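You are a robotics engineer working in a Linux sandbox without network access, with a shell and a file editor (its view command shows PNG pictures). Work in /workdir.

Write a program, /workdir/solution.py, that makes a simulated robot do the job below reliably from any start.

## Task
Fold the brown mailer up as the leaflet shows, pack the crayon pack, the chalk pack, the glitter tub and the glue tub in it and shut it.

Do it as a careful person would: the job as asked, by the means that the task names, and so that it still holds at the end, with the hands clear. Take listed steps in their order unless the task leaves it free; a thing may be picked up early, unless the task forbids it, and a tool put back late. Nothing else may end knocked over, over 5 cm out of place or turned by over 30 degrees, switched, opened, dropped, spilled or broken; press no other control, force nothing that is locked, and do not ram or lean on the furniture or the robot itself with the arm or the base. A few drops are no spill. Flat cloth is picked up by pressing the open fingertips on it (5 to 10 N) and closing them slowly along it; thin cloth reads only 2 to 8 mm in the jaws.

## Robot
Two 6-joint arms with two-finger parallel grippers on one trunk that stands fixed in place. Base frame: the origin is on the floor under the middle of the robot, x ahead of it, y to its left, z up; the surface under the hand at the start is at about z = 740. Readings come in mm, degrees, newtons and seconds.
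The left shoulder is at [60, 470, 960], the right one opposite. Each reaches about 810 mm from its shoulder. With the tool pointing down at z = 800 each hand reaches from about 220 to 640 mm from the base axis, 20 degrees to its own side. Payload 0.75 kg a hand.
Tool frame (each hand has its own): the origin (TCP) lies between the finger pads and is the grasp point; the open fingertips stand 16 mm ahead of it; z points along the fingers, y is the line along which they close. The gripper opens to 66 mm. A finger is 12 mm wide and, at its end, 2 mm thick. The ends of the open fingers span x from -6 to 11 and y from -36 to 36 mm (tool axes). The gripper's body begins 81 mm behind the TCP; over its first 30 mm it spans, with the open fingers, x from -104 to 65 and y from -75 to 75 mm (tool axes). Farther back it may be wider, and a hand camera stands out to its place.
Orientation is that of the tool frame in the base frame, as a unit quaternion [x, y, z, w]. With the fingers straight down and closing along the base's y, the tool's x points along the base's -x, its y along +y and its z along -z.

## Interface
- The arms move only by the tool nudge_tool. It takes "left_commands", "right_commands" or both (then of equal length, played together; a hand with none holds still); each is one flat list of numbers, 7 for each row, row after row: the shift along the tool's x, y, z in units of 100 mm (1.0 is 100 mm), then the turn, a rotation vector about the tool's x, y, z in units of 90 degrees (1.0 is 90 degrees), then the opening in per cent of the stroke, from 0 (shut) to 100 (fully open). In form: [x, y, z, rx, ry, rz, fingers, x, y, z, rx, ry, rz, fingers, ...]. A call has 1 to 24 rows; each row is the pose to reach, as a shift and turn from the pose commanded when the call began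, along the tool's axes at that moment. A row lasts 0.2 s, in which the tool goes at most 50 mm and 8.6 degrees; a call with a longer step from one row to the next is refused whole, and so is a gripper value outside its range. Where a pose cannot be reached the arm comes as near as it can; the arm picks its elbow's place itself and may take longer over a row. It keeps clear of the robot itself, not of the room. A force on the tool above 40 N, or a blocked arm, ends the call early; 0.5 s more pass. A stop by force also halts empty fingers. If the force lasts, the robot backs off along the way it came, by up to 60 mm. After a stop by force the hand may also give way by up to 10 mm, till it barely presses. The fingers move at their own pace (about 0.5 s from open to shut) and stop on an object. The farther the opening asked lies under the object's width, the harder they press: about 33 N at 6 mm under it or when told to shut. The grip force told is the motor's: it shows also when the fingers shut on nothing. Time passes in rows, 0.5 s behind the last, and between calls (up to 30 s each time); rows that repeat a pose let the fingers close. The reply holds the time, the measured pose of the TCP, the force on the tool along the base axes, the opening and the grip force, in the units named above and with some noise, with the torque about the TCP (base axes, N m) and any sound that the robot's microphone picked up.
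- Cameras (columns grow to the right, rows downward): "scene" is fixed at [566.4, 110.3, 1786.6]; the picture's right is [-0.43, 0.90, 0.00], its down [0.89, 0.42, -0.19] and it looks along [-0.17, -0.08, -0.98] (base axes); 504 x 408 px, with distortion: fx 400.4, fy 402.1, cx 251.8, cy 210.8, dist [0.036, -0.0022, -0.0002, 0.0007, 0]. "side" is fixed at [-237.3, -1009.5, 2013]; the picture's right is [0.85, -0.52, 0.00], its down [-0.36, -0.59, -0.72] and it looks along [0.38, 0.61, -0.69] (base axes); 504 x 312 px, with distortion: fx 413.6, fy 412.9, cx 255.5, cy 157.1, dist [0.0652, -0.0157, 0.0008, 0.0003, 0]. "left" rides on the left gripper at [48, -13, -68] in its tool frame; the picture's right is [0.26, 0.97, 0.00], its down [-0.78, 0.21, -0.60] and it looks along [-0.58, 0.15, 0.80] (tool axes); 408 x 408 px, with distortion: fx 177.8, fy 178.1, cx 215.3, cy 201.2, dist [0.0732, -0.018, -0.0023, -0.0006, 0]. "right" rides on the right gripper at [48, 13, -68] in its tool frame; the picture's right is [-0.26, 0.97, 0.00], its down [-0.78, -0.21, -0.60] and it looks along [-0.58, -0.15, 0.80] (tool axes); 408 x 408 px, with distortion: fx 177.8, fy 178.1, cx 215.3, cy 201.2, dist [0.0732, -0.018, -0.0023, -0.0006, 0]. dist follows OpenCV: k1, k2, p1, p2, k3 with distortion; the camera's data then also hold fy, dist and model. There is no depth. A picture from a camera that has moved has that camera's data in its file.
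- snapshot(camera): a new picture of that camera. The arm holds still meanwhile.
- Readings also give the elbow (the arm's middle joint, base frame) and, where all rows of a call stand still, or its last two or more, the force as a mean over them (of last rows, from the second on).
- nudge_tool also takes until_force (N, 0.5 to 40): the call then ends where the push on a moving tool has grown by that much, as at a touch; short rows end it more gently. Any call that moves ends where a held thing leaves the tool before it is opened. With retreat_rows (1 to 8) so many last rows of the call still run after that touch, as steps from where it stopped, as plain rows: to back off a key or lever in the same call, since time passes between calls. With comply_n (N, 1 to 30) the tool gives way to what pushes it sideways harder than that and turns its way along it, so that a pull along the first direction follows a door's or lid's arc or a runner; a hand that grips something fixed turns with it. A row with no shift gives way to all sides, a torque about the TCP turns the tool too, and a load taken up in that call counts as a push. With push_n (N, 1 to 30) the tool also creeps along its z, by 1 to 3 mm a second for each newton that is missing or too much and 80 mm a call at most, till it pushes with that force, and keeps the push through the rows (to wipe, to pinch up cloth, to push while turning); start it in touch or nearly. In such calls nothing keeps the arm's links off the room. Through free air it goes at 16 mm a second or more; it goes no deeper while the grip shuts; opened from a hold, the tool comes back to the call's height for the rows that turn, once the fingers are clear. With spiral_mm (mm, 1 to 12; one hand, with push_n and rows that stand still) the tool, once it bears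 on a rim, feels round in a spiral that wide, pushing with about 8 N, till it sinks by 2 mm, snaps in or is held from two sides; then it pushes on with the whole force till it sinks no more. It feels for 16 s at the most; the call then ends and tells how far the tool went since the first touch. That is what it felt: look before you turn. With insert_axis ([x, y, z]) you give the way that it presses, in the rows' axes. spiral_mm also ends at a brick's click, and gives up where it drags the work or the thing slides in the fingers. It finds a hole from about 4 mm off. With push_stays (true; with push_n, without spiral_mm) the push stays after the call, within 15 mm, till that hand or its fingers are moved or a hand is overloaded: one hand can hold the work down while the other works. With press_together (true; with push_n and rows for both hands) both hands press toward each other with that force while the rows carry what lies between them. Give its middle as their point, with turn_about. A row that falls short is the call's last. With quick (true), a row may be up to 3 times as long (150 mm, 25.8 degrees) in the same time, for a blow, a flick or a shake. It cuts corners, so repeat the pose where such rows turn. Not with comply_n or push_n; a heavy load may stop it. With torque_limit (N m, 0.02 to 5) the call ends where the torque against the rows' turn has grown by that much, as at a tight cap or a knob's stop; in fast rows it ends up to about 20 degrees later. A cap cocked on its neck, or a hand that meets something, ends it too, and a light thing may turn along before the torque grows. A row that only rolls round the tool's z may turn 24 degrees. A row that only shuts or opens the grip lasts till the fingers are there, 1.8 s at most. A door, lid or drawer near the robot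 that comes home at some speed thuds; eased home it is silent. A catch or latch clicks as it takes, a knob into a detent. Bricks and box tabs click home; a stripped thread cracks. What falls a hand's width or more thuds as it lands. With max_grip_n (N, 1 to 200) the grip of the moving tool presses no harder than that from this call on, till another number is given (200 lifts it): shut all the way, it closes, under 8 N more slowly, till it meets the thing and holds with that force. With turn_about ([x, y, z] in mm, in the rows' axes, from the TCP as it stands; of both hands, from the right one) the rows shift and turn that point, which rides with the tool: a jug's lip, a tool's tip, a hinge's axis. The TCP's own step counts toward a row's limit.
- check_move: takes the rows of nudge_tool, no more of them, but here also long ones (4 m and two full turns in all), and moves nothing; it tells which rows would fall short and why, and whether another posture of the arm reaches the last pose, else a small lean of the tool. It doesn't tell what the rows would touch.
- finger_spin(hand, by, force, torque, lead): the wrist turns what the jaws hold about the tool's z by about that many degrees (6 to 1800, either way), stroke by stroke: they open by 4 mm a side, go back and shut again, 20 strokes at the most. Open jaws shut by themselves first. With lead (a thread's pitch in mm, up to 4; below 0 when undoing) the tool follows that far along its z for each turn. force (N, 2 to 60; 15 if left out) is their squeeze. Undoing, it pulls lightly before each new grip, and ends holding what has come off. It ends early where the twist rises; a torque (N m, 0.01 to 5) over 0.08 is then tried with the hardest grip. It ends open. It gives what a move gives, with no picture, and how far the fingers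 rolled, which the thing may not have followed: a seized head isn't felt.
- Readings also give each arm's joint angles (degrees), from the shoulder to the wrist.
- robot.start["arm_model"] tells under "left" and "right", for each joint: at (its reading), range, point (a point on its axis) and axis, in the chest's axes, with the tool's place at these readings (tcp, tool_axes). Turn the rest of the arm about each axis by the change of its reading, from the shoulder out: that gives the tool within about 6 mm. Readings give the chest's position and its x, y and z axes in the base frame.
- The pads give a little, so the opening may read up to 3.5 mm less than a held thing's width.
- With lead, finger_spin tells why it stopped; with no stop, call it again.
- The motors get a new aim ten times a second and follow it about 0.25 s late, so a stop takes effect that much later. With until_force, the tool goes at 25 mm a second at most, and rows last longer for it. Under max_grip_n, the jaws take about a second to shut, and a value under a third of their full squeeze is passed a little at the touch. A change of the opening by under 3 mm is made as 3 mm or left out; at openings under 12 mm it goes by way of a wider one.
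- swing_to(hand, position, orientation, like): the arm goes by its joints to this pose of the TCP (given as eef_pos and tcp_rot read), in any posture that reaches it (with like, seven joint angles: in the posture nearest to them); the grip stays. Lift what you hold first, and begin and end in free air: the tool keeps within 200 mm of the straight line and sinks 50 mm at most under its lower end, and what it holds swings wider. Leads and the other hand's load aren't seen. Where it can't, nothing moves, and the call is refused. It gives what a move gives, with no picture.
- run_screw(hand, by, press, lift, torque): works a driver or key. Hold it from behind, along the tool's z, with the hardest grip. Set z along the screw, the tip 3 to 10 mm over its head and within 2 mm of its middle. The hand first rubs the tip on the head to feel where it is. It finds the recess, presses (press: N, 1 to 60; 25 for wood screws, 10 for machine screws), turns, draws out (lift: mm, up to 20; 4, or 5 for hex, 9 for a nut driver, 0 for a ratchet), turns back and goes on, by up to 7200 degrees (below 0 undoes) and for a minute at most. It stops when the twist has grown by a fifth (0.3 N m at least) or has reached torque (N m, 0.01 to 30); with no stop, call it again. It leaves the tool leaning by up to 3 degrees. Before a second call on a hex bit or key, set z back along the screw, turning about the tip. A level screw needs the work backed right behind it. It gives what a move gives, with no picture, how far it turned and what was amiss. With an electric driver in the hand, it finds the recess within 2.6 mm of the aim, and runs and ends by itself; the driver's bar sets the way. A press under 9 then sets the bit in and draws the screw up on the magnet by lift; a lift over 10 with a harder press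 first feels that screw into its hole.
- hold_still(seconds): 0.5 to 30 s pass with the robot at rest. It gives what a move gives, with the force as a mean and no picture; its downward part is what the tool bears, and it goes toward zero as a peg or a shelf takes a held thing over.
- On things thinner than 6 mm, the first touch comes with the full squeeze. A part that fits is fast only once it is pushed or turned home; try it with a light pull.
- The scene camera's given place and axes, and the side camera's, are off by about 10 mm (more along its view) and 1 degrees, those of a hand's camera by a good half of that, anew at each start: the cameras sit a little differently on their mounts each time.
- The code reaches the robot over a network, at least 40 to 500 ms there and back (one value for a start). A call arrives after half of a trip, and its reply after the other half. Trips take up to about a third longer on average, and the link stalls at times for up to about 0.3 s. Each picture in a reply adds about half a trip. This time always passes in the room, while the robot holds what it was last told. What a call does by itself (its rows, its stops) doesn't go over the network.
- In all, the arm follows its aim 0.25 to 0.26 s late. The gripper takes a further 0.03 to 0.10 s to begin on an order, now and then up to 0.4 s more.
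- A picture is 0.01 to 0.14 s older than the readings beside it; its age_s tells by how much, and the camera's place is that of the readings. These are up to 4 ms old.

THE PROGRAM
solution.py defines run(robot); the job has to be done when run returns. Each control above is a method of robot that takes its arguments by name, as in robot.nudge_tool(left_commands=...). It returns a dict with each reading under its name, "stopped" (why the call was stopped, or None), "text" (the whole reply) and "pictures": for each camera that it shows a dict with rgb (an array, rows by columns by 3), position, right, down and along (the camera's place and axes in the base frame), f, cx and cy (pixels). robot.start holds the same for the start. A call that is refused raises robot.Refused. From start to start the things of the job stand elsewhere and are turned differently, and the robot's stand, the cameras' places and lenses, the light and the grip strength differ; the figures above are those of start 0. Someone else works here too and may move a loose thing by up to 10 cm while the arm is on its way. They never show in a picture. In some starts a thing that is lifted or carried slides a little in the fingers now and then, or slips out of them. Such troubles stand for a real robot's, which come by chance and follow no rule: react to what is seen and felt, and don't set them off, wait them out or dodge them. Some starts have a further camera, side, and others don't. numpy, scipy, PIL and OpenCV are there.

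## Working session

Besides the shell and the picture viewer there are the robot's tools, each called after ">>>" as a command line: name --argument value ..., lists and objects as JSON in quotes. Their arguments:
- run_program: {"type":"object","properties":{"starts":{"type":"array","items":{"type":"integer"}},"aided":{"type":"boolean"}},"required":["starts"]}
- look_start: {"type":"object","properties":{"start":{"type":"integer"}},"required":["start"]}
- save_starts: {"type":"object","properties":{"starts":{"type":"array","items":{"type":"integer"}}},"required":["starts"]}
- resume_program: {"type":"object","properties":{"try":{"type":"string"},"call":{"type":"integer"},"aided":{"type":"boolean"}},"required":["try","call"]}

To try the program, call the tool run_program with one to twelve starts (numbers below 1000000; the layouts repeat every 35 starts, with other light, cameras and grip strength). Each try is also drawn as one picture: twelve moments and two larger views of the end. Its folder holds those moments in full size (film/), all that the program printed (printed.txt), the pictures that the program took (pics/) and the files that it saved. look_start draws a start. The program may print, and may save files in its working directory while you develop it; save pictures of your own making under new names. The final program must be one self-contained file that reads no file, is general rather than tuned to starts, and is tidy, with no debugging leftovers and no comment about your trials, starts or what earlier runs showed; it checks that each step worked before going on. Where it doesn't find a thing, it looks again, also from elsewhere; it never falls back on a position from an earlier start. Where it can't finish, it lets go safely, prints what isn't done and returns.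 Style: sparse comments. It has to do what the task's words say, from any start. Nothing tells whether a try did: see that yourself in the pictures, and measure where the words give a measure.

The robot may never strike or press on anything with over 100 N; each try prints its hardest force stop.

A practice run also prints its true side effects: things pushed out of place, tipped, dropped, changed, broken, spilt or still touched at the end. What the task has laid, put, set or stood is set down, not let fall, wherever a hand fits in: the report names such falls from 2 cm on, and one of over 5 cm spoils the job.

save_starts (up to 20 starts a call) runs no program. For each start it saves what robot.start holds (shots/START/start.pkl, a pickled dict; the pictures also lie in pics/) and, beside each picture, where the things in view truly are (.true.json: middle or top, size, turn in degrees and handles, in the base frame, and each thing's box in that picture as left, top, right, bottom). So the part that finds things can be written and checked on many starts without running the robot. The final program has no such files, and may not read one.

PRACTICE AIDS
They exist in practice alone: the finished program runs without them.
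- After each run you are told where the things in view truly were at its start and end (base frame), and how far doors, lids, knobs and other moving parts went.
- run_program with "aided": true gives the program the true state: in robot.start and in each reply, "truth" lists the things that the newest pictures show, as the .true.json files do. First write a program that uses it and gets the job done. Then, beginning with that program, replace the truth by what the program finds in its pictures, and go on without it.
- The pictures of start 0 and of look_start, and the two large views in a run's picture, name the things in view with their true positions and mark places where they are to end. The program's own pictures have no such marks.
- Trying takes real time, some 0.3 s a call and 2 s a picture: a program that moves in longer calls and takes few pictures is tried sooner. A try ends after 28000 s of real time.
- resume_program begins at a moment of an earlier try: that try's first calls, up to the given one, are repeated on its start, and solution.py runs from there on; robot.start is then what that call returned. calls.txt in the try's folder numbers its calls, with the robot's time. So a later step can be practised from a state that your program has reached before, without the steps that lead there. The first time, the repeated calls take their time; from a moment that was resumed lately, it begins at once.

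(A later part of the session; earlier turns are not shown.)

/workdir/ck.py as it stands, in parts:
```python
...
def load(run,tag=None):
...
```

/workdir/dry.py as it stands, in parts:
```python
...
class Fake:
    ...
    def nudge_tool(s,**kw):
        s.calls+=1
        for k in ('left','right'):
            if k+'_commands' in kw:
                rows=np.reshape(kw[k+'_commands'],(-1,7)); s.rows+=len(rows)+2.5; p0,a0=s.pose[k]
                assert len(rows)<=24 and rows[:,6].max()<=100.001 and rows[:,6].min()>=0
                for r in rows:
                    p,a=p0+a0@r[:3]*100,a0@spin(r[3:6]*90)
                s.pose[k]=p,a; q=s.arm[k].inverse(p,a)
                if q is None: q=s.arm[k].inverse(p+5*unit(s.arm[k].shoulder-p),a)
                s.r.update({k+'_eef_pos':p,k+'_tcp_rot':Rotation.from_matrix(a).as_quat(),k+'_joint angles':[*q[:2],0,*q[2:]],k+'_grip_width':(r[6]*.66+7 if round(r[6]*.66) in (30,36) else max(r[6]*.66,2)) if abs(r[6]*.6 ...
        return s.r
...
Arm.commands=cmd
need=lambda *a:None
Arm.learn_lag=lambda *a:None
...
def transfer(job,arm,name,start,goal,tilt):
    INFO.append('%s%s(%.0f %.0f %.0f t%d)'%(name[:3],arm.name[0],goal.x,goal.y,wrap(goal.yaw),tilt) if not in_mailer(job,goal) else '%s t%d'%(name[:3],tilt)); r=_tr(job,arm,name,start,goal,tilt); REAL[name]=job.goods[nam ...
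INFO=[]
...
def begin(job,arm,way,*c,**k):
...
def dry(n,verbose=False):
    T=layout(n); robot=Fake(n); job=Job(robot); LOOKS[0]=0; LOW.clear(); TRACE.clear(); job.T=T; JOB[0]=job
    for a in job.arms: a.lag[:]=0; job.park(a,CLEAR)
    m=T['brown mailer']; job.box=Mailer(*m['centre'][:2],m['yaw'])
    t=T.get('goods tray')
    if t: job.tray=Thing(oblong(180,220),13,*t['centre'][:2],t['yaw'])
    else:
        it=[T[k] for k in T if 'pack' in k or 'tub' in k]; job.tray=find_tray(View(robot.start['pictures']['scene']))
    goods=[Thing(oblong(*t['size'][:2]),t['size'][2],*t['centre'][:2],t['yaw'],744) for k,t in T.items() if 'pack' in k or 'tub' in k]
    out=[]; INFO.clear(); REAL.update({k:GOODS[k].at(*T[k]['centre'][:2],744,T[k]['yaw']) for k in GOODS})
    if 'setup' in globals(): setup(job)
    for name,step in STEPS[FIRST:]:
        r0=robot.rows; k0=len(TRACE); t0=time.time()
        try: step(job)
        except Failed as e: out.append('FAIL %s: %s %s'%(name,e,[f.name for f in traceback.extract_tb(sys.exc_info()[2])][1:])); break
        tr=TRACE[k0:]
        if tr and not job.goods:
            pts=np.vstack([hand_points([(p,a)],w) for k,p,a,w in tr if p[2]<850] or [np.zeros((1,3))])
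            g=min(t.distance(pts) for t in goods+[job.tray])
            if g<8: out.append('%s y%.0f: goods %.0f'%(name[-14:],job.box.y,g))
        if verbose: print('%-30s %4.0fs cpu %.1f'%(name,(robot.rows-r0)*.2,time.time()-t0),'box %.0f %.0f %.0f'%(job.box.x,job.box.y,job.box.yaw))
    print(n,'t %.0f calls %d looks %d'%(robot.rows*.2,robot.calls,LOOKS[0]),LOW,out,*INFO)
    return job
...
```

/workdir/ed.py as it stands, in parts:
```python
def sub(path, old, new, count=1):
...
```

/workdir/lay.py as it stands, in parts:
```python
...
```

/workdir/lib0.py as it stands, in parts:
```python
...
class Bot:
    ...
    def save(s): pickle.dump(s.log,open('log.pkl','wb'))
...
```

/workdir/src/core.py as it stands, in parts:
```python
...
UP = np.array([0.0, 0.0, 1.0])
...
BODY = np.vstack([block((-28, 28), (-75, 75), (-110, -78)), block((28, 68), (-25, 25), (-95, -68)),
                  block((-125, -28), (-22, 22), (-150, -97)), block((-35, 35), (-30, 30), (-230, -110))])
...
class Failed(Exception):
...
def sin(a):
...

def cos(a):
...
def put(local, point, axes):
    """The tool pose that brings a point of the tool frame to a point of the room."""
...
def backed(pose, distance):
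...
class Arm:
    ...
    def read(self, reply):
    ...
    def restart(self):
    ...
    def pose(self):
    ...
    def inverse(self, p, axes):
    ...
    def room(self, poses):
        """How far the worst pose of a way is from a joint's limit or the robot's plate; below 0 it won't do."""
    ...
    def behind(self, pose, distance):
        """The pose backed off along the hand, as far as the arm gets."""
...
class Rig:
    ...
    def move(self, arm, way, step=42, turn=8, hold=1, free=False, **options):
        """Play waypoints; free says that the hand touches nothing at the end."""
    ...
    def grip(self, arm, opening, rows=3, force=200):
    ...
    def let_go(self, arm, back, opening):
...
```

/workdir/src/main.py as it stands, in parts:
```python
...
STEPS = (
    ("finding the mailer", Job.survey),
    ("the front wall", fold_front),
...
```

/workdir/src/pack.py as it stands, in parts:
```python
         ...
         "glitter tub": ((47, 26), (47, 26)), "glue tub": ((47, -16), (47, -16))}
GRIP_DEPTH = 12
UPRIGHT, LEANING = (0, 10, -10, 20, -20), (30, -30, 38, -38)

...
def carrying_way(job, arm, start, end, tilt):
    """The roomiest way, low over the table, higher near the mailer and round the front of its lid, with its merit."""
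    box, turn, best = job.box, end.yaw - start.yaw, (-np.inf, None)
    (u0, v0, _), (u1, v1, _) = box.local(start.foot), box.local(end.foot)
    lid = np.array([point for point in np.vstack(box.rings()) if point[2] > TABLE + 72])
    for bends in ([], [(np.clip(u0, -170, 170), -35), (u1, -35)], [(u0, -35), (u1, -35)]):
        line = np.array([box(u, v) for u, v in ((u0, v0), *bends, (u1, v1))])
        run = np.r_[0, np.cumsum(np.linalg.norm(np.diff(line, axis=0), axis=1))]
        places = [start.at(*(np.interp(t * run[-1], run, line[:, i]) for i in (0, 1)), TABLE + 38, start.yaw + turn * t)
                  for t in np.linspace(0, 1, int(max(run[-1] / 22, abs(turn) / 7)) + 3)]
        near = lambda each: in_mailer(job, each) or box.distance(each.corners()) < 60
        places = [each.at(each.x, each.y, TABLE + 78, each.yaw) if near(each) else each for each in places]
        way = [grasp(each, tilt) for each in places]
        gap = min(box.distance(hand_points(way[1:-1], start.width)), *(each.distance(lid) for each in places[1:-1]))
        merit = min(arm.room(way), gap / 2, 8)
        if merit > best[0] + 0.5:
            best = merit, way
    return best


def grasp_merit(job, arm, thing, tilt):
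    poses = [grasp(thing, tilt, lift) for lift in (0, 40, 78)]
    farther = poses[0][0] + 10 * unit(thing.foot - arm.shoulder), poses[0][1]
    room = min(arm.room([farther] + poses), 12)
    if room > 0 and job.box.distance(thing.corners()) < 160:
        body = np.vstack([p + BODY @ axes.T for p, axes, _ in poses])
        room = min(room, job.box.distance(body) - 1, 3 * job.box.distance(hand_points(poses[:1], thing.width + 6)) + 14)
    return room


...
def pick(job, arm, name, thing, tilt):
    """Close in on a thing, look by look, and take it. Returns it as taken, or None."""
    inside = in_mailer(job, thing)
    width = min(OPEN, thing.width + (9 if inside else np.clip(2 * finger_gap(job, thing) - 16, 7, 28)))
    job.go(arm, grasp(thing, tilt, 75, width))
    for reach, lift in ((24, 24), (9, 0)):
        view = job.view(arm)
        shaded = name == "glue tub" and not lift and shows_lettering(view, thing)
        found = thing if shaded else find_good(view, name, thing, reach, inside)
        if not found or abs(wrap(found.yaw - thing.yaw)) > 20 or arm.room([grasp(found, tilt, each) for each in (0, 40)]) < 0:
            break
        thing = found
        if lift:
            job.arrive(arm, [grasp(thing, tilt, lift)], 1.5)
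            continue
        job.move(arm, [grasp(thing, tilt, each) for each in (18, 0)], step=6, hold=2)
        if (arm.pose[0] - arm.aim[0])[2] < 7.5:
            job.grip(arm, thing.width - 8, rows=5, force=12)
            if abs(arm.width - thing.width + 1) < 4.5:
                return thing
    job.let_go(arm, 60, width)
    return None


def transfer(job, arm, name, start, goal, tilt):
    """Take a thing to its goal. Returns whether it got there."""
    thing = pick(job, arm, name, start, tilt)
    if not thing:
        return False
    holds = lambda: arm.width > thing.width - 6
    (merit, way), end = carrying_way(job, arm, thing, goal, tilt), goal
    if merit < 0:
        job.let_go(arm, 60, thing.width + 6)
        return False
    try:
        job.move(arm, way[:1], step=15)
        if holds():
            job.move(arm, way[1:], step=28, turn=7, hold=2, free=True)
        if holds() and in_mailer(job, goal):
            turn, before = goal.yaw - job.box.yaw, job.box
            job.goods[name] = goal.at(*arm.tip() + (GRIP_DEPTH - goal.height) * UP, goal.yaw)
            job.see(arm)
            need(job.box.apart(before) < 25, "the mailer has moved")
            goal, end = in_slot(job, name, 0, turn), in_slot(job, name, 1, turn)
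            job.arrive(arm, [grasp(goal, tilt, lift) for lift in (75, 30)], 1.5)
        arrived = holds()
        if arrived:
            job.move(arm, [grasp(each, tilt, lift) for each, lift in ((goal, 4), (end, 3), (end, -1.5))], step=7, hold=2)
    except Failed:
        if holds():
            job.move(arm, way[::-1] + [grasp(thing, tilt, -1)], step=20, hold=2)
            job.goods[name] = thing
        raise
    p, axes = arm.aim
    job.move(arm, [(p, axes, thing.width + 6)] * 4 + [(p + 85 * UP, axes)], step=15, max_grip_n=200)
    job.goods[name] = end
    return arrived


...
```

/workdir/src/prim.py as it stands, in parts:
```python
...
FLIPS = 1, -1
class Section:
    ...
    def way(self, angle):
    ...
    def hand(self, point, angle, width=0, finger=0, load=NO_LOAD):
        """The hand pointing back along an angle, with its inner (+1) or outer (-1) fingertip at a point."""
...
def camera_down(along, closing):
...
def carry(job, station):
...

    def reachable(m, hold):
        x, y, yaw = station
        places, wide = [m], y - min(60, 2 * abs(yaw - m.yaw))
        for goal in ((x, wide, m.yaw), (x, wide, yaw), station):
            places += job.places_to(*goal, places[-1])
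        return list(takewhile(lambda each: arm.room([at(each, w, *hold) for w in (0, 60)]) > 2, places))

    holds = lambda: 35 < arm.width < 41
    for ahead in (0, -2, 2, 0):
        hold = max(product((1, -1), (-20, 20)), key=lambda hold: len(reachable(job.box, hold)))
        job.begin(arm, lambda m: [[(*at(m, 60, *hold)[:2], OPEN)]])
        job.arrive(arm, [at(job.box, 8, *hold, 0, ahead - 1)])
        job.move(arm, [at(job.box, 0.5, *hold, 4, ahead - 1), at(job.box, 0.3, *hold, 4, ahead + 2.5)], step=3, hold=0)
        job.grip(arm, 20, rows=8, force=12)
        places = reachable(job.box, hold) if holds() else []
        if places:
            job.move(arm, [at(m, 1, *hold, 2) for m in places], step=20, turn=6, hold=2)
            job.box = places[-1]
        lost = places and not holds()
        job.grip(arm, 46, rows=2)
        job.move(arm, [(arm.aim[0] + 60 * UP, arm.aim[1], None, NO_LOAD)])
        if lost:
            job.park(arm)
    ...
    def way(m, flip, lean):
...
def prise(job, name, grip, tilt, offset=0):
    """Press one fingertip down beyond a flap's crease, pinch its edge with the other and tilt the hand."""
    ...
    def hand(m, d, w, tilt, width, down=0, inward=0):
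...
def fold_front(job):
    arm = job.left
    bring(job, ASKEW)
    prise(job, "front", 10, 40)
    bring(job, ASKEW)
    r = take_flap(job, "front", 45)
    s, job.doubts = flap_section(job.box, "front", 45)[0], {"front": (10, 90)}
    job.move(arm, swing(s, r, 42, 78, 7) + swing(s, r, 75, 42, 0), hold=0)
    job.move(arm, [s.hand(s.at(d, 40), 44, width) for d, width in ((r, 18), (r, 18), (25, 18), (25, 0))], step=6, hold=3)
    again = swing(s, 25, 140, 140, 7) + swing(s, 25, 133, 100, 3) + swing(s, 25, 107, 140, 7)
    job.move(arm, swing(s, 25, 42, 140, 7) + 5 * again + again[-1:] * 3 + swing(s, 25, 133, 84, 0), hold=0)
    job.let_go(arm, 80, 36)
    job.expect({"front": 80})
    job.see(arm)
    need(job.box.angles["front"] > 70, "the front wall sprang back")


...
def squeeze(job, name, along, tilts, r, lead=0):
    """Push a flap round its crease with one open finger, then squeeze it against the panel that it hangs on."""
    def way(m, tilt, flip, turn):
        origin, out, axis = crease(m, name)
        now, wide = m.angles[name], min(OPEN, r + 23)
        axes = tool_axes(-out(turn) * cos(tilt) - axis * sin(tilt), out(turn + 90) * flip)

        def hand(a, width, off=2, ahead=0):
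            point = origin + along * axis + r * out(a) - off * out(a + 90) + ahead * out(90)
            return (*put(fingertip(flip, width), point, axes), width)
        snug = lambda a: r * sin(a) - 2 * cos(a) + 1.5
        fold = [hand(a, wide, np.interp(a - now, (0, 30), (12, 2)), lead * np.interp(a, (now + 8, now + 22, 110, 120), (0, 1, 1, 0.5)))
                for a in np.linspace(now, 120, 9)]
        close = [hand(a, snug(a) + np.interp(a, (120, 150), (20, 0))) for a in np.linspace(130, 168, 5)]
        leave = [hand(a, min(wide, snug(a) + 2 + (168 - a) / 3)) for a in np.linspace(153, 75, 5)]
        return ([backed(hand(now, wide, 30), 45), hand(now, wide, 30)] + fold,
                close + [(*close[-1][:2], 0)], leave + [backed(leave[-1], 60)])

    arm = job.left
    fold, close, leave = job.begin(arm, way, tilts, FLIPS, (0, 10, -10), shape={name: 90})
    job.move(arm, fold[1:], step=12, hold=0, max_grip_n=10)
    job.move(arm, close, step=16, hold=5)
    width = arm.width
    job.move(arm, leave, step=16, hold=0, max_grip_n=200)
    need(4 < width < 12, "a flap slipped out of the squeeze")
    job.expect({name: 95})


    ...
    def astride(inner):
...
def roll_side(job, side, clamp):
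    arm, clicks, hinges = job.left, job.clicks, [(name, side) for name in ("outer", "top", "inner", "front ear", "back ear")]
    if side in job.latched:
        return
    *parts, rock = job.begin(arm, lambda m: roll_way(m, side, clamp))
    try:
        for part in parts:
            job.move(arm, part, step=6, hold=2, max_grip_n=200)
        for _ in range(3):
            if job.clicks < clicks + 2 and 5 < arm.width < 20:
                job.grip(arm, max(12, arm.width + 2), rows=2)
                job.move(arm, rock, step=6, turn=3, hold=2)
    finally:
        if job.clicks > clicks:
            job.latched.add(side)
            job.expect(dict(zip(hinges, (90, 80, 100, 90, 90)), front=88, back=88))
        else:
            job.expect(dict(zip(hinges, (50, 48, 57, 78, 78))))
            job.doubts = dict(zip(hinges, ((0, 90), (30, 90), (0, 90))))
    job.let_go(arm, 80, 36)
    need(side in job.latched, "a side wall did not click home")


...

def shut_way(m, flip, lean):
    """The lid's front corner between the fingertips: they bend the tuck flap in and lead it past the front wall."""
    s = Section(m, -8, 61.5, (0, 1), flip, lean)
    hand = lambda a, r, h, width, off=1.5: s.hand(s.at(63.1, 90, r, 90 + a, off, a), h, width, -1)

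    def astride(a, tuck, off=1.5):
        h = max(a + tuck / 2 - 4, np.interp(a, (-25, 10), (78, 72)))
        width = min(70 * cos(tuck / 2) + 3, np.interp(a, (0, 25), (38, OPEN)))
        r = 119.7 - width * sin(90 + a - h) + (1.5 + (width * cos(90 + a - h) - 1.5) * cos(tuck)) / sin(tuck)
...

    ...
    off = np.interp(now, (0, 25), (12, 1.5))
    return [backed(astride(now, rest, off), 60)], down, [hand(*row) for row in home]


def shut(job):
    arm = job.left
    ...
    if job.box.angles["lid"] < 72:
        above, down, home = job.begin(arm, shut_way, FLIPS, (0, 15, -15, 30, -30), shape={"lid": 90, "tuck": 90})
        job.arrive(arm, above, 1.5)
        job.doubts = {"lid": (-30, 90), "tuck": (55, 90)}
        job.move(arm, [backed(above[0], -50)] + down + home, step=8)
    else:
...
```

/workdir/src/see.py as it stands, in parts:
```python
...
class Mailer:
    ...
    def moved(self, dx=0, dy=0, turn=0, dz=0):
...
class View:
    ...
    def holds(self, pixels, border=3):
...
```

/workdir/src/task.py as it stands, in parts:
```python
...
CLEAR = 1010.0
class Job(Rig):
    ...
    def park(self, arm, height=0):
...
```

```bash
cd /workdir && head -12 runs/098_start59/log.txt | cut -c1-160; cat > tmp/c59.py <<'E'
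exec(open('ck.py').read())
job=load('098_start59','finding the mailer'); arm=job.left
print(job.box.x,job.box.y,job.box.yaw, arm.cal.round(1).tolist())
def at(m, w, side, lean, down=0, ahead=0):
    axes = camera_down(-UP * cos(lean) - m.u * sin(lean), m.v)
    return (*put(np.array([8.0, 0, 16.5]), m(95 * side + ahead * np.sign(lean), 0, w), axes), None, -down * UP)
for m in (job.box, job.box.moved(-14,10)):
  for side,lean in product((1,-1),(-20,-12,12,20,28)):
    p,a=at(m,0,side,lean)[:2]; q=arm.inverse(p,a)
    body = p + BODY @ a.T
    print(side,lean,'%.0f %.0f'%(arm.room([at(m,0,side,lean)]),arm.room([at(m,60,side,lean)])),q,arm.inverse(*at(m,60,side,lean)[:2]),'plate %.0f'%np.maximum(body[:, 0] - 186, body[:, 2] - 842).min())
E
python3 tmp/c59.py; python3 lay.py 2>/dev/null | head -40
```

```text
35 survey (271 294 -60) d 1 -2 0.6 z-0.0  | 1.00
CKPT finding the mailer | call 36 t 86 real 90
39 carry (271 294 -60) d 2 -4 0.7 z-0.1  | 1.00 1.00
50 carry (267 298 -59) d 2 -4 0.0 z0.1  | 1.00 1.00
59 carry (265 299 -59) d 2 -4 0.1 z-0.1  | 1.00 1.00
68 carry (262 298 -60) d 2 -3 0.6 z-0.1  | 1.00 1.00
FAILED 76 the front wall : the fingertips did not enter the slots ['fold_front', 'bring', 'carry']
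82 T  (261 300 -60) d 3 -5 0.6 z-0.1 
83 run (261 300 -60) d 1 -2 0.6 z0.0  | 1.00
86 carry (261 300 -60) d 2 -3 0.7 z-0.2  | 1.00 1.00
96 carry (259 301 -60) d 2 -3 0.8 z-0.1  | 1.00 1.00
107 carry (257 304 -59) d 3 -4 0.2 z-0.1  | 1.00 1.00
271.5040944812647 292.313974658998 -59.373977083829935 [-0.9, -0.2, 0.0, 2.1, 0.4, -2.7, 1.7, -1.2, -1.7, -0.3, -0.1, 0.0]
1 -20 -1 11 [ 42.  22. 131.  39.   9. -55.] [ 42.  11. 130.  18.  20. -33.] plate 38
1 -12 10 21 [ 43.  24. 125.  10.  20. -25.] [ 43.  14. 124.   6.  31. -21.] plate 46
1 12 -1 -1 [ 46.  32. 108.  -3.  52. 169.] [ 46.  24. 107.  -3.  61. 169.] plate 61
1 20 -1 -1 [ 47.  37. 100.  -5.  63. 171.] [ 47.  29. 100.  -4.  71. 170.] plate 69
1 28 -1 -1 [ 48.  42.  93.  -6.  73. 171.] [ 48.  34.  92.  -5.  81. 171.] plate 76
-1 -20 -30 10 [  17.   10.  165.  127.   17. -169.] [ 17. -14. 164.  42.  20. -82.] plate -30
-1 -12 -1 14 [  24.    8.  161.   84.    7. -119.] [ 24. -12. 159.  17.  24. -51.] plate -23
-1 12 -10 7 [ 35.  13. 148. -10.  30. 165.] [ 35.  -1. 147.  -7.  45. 161.] plate -10
-1 20 -1 3 [ 38.  18. 143. -11.  39. 169.] [ 38.   4. 142.  -9.  53. 165.] plate -10
-1 28 -1 0 [ 40.  22. 137. -12.  48. 171.] [ 40.  10. 137. -10.  60. 168.] plate -10
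1 -20 -1 9 [ 42.  21. 135.  48.   8. -64.] [ 42.   9. 134.  19.  18. -34.] plate 24
1 -12 8 20 [ 44.  22. 129.  11.  18. -25.] [ 44.  12. 128.   7.  29. -21.] plate 32
1 12 -1 -1 [ 47.  30. 112.  -3.  50. 170.] [ 47.  22. 111.  -3.  59. 169.] plate 47
1 20 -1 -1 [ 48.  35. 105.  -5.  60. 171.] [ 48.  27. 104.  -4.  69. 170.] plate 55
1 28 -1 -1 [ 48.  40.  97.  -5.  71. 172.] [ 48.  32.  97.  -5.  79. 171.] plate 62
-1 -20 -1 7 [  14.   10.  169.  131.   19. -176.] [ 14. -18. 167.  42.  21. -83.] plate -42
-1 -12 -1 11 [  23.    7.  164.  100.    7. -137.] [ 23. -15. 163.  18.  24. -52.] plate -32
-1 12 -14 7 [ 35.  12. 152. -11.  28. 166.] [ 35.  -4. 150.  -7.  45. 161.] plate -14
-1 20 -1 3 [ 38.  16. 146. -12.  37. 169.] [ 38.   2. 145.  -9.  52. 165.] plate -15
-1 28 -1 -1 [ 40.  21. 141. -12.  46. 172.] [ 40.   8. 140. -10.  59. 168.] plate -18
0 [378.0, 123.0] -67.0 items [ 429. -238.] 4 d 364 dR 673 dL 471 [] 1
1 [294.0, 220.0] -62.0 items [ 434. -202.] 4 d 445 dR 729 dL 342 ['goods tray'] 1
2 [355.0, 142.0] -74.0 items [ 362. -249.] 4 d 391 dR 679 dL 441 ['goods tray'] 1
3 [391.0, 211.0] -72.0 items [ 468. -191.] 4 d 410 dR 757 dL 420 ['goods tray'] 1
4 [337.0, 275.0] -126.0 items [ 373. -164.] 4 d 441 dR 795 dL 339 ['goods tray'] 1
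5 [356.0, 182.0] -81.0 items [ 477. -202.] 4 d 402 dR 716 dL 413 [] 1
6 [333.0, 185.0] -99.0 items [ 429. -265.] 4 d 460 dR 710 dL 395 ['goods tray'] 1
7 [277.0, 274.0] -114.0 items [ 436. -211.] 4 d 510 dR 775 dL 292 ['goods tray'] 1
8 [274.0, 266.0] -103.0 items [ 419. -244.] 4 d 530 dR 766 dL 296 ['goods tray'] 1
9 [344.0, 161.0] -79.0 items [ 444. -330.] 4 d 501 dR 692 dL 420 ['goods tray'] 1
10 [368.0, 163.0] -66.0 items [ 387. -227.] 4 d 390 dR 704 dL 435 ['goods tray'] 1
11 [356.0, 166.0] -122.0 items [ 402. -196.] 4 d 365 dR 702 dL 424 ['goods tray'] 1
12 [314.0, 208.0] -123.0 items [ 390. -205.] 4 d 420 dR 724 dL 365 ['goods tray'] 1
13 [335.0, 274.0] -110.0 items [ 414. -166.] 4 d 447 dR 793 dL 338 ['goods tray'] 1
14 [325.0, 285.0] -119.0 items [403. -74.] 4 d 367 dR 800 dL 323 ['goods tray'] 1
15 [364.0, 224.0] -80.0 items [ 358. -178.] 4 d 402 dR 758 dL 391 ['goods tray'] 1
16 [397.0, 229.0] -85.0 items [ 492. -294.] 4 d 531 dR 776 dL 414 ['goods tray'] 1
17 [316.0, 326.0] -83.0 items [425. -65.] 4 d 406 dR 836 dL 294 ['goods tray'] 1
18 [313.0, 92.0] -65.0 items [ 382. -258.] 4 d 357 dR 616 dL 455 ['goods tray'] 1
19 [290.0, 219.0] -70.0 items [ 343. -189.] 4 d 411 dR 726 dL 340 ['goods tray'] 1
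20 [344.0, 191.0] -101.0 items [ 490. -228.] 4 d 444 dR 719 dL 398 ['goods tray'] 1
21 [274.0, 177.0] -88.0 items [ 350. -230.] 4 d 415 dR 681 dL 363 ['goods tray'] 1
22 [280.0, 172.0] -105.0 items [ 376. -299.] 4 d 480 dR 679 dL 370 ['goods tray'] 1
23 [362.0, 224.0] -64.0 items [ 414. -131.] 4 d 359 dR 757 dL 390 ['goods tray'] 1
24 [271.0, 293.0] -60.0 items [ 328. -206.] 4 d 502 dR 792 dL 275 ['goods tray'] 1
25 [368.0, 217.0] -60.0 items [ 533. -301.] 4 d 543 dR 753 dL 399 ['goods tray'] 1
26 [401.0, 285.0] -60.0 items [349. -98.] 4 d 387 dR 828 dL 388 ['goods tray'] 1
27 [369.0, 146.0] -89.0 items [ 516. -264.] 4 d 435 dR 689 dL 448 [] 1
28 [299.0, 178.0] -120.0 items [ 394. -302.] 4 d 489 dR 691 dL 377 ['goods tray'] 1
29 [269.0, 27.0] -110.0 items [ 382. -301.] 4 d 347 dR 539 dL 490 [] 1
30 [339.0, 220.0] -111.0 items [ 395. -244.] 4 d 467 dR 744 dL 375 ['goods tray'] 1
31 [300.0, 162.0] -91.0 items [ 380. -170.] 4 d 342 dR 676 dL 390 [] 1
32 [420.0, 266.0] -73.0 items [ 496. -142.] 4 d 415 dR 819 dL 414 ['goods tray'] 1
33 [349.0, 378.0] -96.0 items [458. -56.] 4 d 448 dR 896 dL 303 ['goods tray'] 1
34 [304.0, 197.0] -112.0 items [ 352. -303.] 4 d 502 dR 710 dL 366 ['goods tray'] 1
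```

```bash
cd /workdir && cat > tmp/e1.py <<'E'
exec(open('ed.py').read())
sub('core.py','''        for _ in range(3):
            if np.linalg.norm(arm.pose[0] - way[-1][0]) > tolerance:
                arm.aim = arm.pose
                self.move(arm, way[-1:], hold=2, free=True)
''','''        for again in range(6):
            if np.linalg.norm(arm.pose[0] - way[-1][0]) > tolerance + 0.25 * again:
                arm.aim = arm.pose
                self.move(arm, way[-1:], hold=2, free=True)
''')
sub('prim.py','''    def reachable(m, hold):''','''    def reachable(m, hold, margin):''')
sub('prim.py','''for w in (0, 60)]) > 2, places))''','''for w in (0, 60)]) > margin, places))''')
sub('prim.py','''        hold = max(product((1, -1), (-20, 20)), key=lambda hold: len(reachable(job.box, hold)))
''','''        hold = max(product((1, -1), (-20, 20, -13, 13)), key=lambda hold: len(reachable(job.box, hold, 3)) * abs(hold[1]))
''')
sub('prim.py','''reachable(job.box, hold) if holds()''','''reachable(job.box, hold, 1.5) if holds()''')
sub('prim.py','''prise(job, "front", 10, 40)''','''prise(job, "front", 13, 42)''')
sub('prim.py','''    return [backed(astride(now, rest, off), 60)], down, [hand(*row) for row in home]''','''    return [arm.behind(astride(now, rest, off), 60)], [backed(astride(now, rest, off), 10)] + down, [hand(*row) for row in home]''')
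sub('prim.py','''def shut_way(m, flip, lean):''','''def shut_way(arm, m, flip, lean):''')
sub('prim.py','''job.begin(arm, shut_way, FLIPS''','''job.begin(arm, partial(shut_way, arm), FLIPS''')
sub('prim.py','''[backed(above[0], -50)] + down + home''','''down + home''')
sub('pack.py','''GRIP_DEPTH = 12
''','''GRIP_DEPTH, OVER_TABLE, OVER_WALLS = 12, 38, 94
''')
sub('pack.py','''TABLE + 38, start.yaw''','''TABLE + OVER_TABLE, start.yaw''')
sub('pack.py','''TABLE + 78, each.yaw''','''TABLE + OVER_WALLS, each.yaw''')
sub('pack.py','''for lift in (0, 40, 78)]''','''for lift in (0, 40, OVER_WALLS)]''')
sub('pack.py','''for lift in (75, 30)], 1.5)''','''for lift in (85, 30)], 1.5)''')
E
python3 tmp/e1.py; cat > tmp/cals.py <<'E'
exec(open('ck.py').read())
C=[]
for run in sorted(glob.glob('runs/09[458]_start*')):
    try: j=load(run[5:],'finding the mailer')
    except Exception: continue
    C.append([j.left.cal,j.right.cal])
C=np.array(C); np.save('tmp/cals.npy',C); np.set_printoptions(precision=1); print(C.shape); print(C.mean(0)); print(C.std(0)); print(np.abs(C).max(0))
E
python3 tmp/cals.py; for s in 56 68; do sed -n '/CKPT packing the glue/,$p' runs/098_start$s/log.txt | cut -c1-170; done
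```

```text
(34, 2, 12)
[[ 0.  -0.2  0.2 -0.5  0.  -0.1  0.2 -2.4 -0.9  0.1  0.   0. ]
 [ 0.5  0.4 -0.1 -1.2 -0.5 -0.6 -0.7  2.6  0.6  0.2 -0.2  0. ]]
[[0.7 0.4 0.3 2.2 1.3 2.  1.7 1.4 0.7 0.2 0.3 0. ]
 [0.8 0.5 0.4 2.3 1.5 2.5 1.3 1.5 1.5 0.2 0.3 0. ]]
[[1.2 1.1 0.8 4.4 2.8 4.6 5.  5.4 2.4 0.5 0.7 0. ]
 [2.3 1.5 1.  6.4 2.9 6.  4.2 5.4 3.4 0.5 0.9 0. ]]
CKPT packing the glue tub | call 611 t 1496 real 2325
614 shut (390 204 -90) d 12 -1 0.1 z3.1  | 1.00 0.99
FAILED 614 shutting the lid : the left hand cannot reach [522. 207. 981.] ['shut', 'arrive', 'logged_move', 'move', 'within_limits', 'commands']
620 T  (390 204 -90) d 12 -1 0.1 z3.1 
621 run (390 204 -90) d 7 1 0.3 z0.0  | 1.00
624 shut (390 204 -90) d 9 5 0.2 z-0.4  | 0.99 1.00
  STOP 630 stopped in row 11 (left hand): the held thing left the tool; the commanded pose is now the measured one
639 shut (382 206 -88) d 6 -2 -0.4 z-1.5 bw=91 l=91-4 tf=89  | 0.98 0.99
CKPT shutting the lid | call 640 t 1560 real 2402
CKPT packing the glue tub | call 560 t 1323 real 2164
563 shut (394 202 -90) d 5 -1 -0.2 z1.8  | 1.00 0.99
FAILED 563 shutting the lid : the left hand cannot reach [520. 205. 979.] ['shut', 'arrive', 'logged_move', 'move', 'within_limits', 'commands']
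569 T  (394 202 -90) d 5 -1 -0.2 z1.8 
570 run (394 202 -90) d 1 -2 0.1 z0.0  | 1.00
573 shut (394 202 -90) d 5 0 -0.3 z1.9  | 1.00 0.99
FAILED 573 shutting the lid : the left hand cannot reach [520. 206. 979.] ['shut', 'arrive', 'logged_move', 'move', 'within_limits', 'commands']
579 T  (394 202 -90) d 5 0 -0.3 z1.9 
580 run (394 202 -90) d 1 -2 0.1 z0.0  | 1.00
583 shut (394 202 -90) d 5 0 -0.2 z2.1  | 1.00 0.99
595 shut (400 201 -90) d -3 -2 0.7 z-0.7 bw=91 l=89-3 tf=90  | 1.00 0.98
CKPT shutting the lid | call 596 t 1400 real 2249
```

```bash
cd /workdir && cat > tmp/e2.py <<'E'
exec(open('ed.py').read())
sub('pack.py','''            if abs(arm.width - thing.width + 1) < 4.5:
                return thing
''','''            if arm.width < thing.width - 5:
                # A thing that has fallen on its side is only as wide as it should be high.
                job.grip(arm, thing.height - 8, rows=6, force=12)
            if thing.height - 5 < arm.width < thing.width + 4:
                return thing
''')
sub('pack.py','''    holds = lambda: arm.width > thing.width - 6
''','''    width = arm.width
    holds = lambda: arm.width > width - 4.5
''')
sub('pack.py','''job.let_go(arm, 60, thing.width + 6)''','''job.let_go(arm, 60, width + 7)''')
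sub('pack.py','''[(p, axes, thing.width + 6)] * 4''','''[(p, axes, width + 7)] * 4''')
E
python3 tmp/e2.py
python3 - <<'E'
s=open('/workdir/dry.py').read()
s=s.replace("need=lambda *a:None","def need(c,p):\n    if not c and ('could not be moved' in p): raise Failed(p)")
s=s.replace("    for a in job.arms: a.lag[:]=0; job.park(a,CLEAR)","""    rng=np.random.default_rng(int(os.environ.get('CAL',0))*100+n); C=np.load('tmp/cals.npy'); off=rng.normal(0,3,3)*bool(os.environ.get('CAL'))
    for i,a in enumerate(job.arms):
        if os.environ.get('CAL'): a.cal=C.mean(0)[i]+1.2*C.std(0)[i]*np.clip(rng.normal(size=12),-2,2); a.restart()
        a.lag[:]=0; job.park(a,CLEAR)""")
s=s.replace("job.box=Mailer(*m['centre'][:2],m['yaw'])","job.box=Mailer(*m['centre'][:2],m['yaw']).moved(off[0],off[1],off[2]/4)")
s=s.replace("max(r[6]*.66,2)) if abs","(43.4 if round(r[6]*.66)==36 else 37.4) if False else max(r[6]*.66,2)) if abs")
s=s.replace("STEPS[FIRST:]","STEPS[FIRST:int(os.environ.get('END',99))]")
open('/workdir/dry.py','w').write(s)
E
(END=2 CAL=1 python3 dry.py > tmp/d1.txt 2>&1; END=2 CAL=3 python3 dry.py > tmp/d3.txt 2>&1) & (END=2 CAL=2 python3 dry.py > tmp/d2.txt 2>&1; END=2 CAL=4 python3 dry.py > tmp/d4.txt 2>&1); wait; cat tmp/d[1234].txt | awk '$5>=40 || /FAIL/ || /goods/ || /:/' | cut -c1-200; wc -l tmp/d[1234].txt; head -3 tmp/d1.txt
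```

```text
  35 tmp/d1.txt
  35 tmp/d2.txt
  35 tmp/d3.txt
  35 tmp/d4.txt
 140 total
0 t 85 calls 31 looks 12 [] []
1 t 80 calls 28 looks 12 [] []
2 t 84 calls 31 looks 12 [] []
```

```bash
cd /workdir && export OMP_NUM_THREADS=1; (CAL=1 python3 dry.py > tmp/d1.txt 2>&1) & (CAL=2 python3 dry.py > tmp/d2.txt 2>&1); wait; cat tmp/d[12].txt | grep -E "FAIL|goods|:" | cut -c1-230; wc -l tmp/d[12].txt
```

```text
Still running in the background as job /tmp/bash_jobs.1000/30773ab7dd9d (pid 18005).
```

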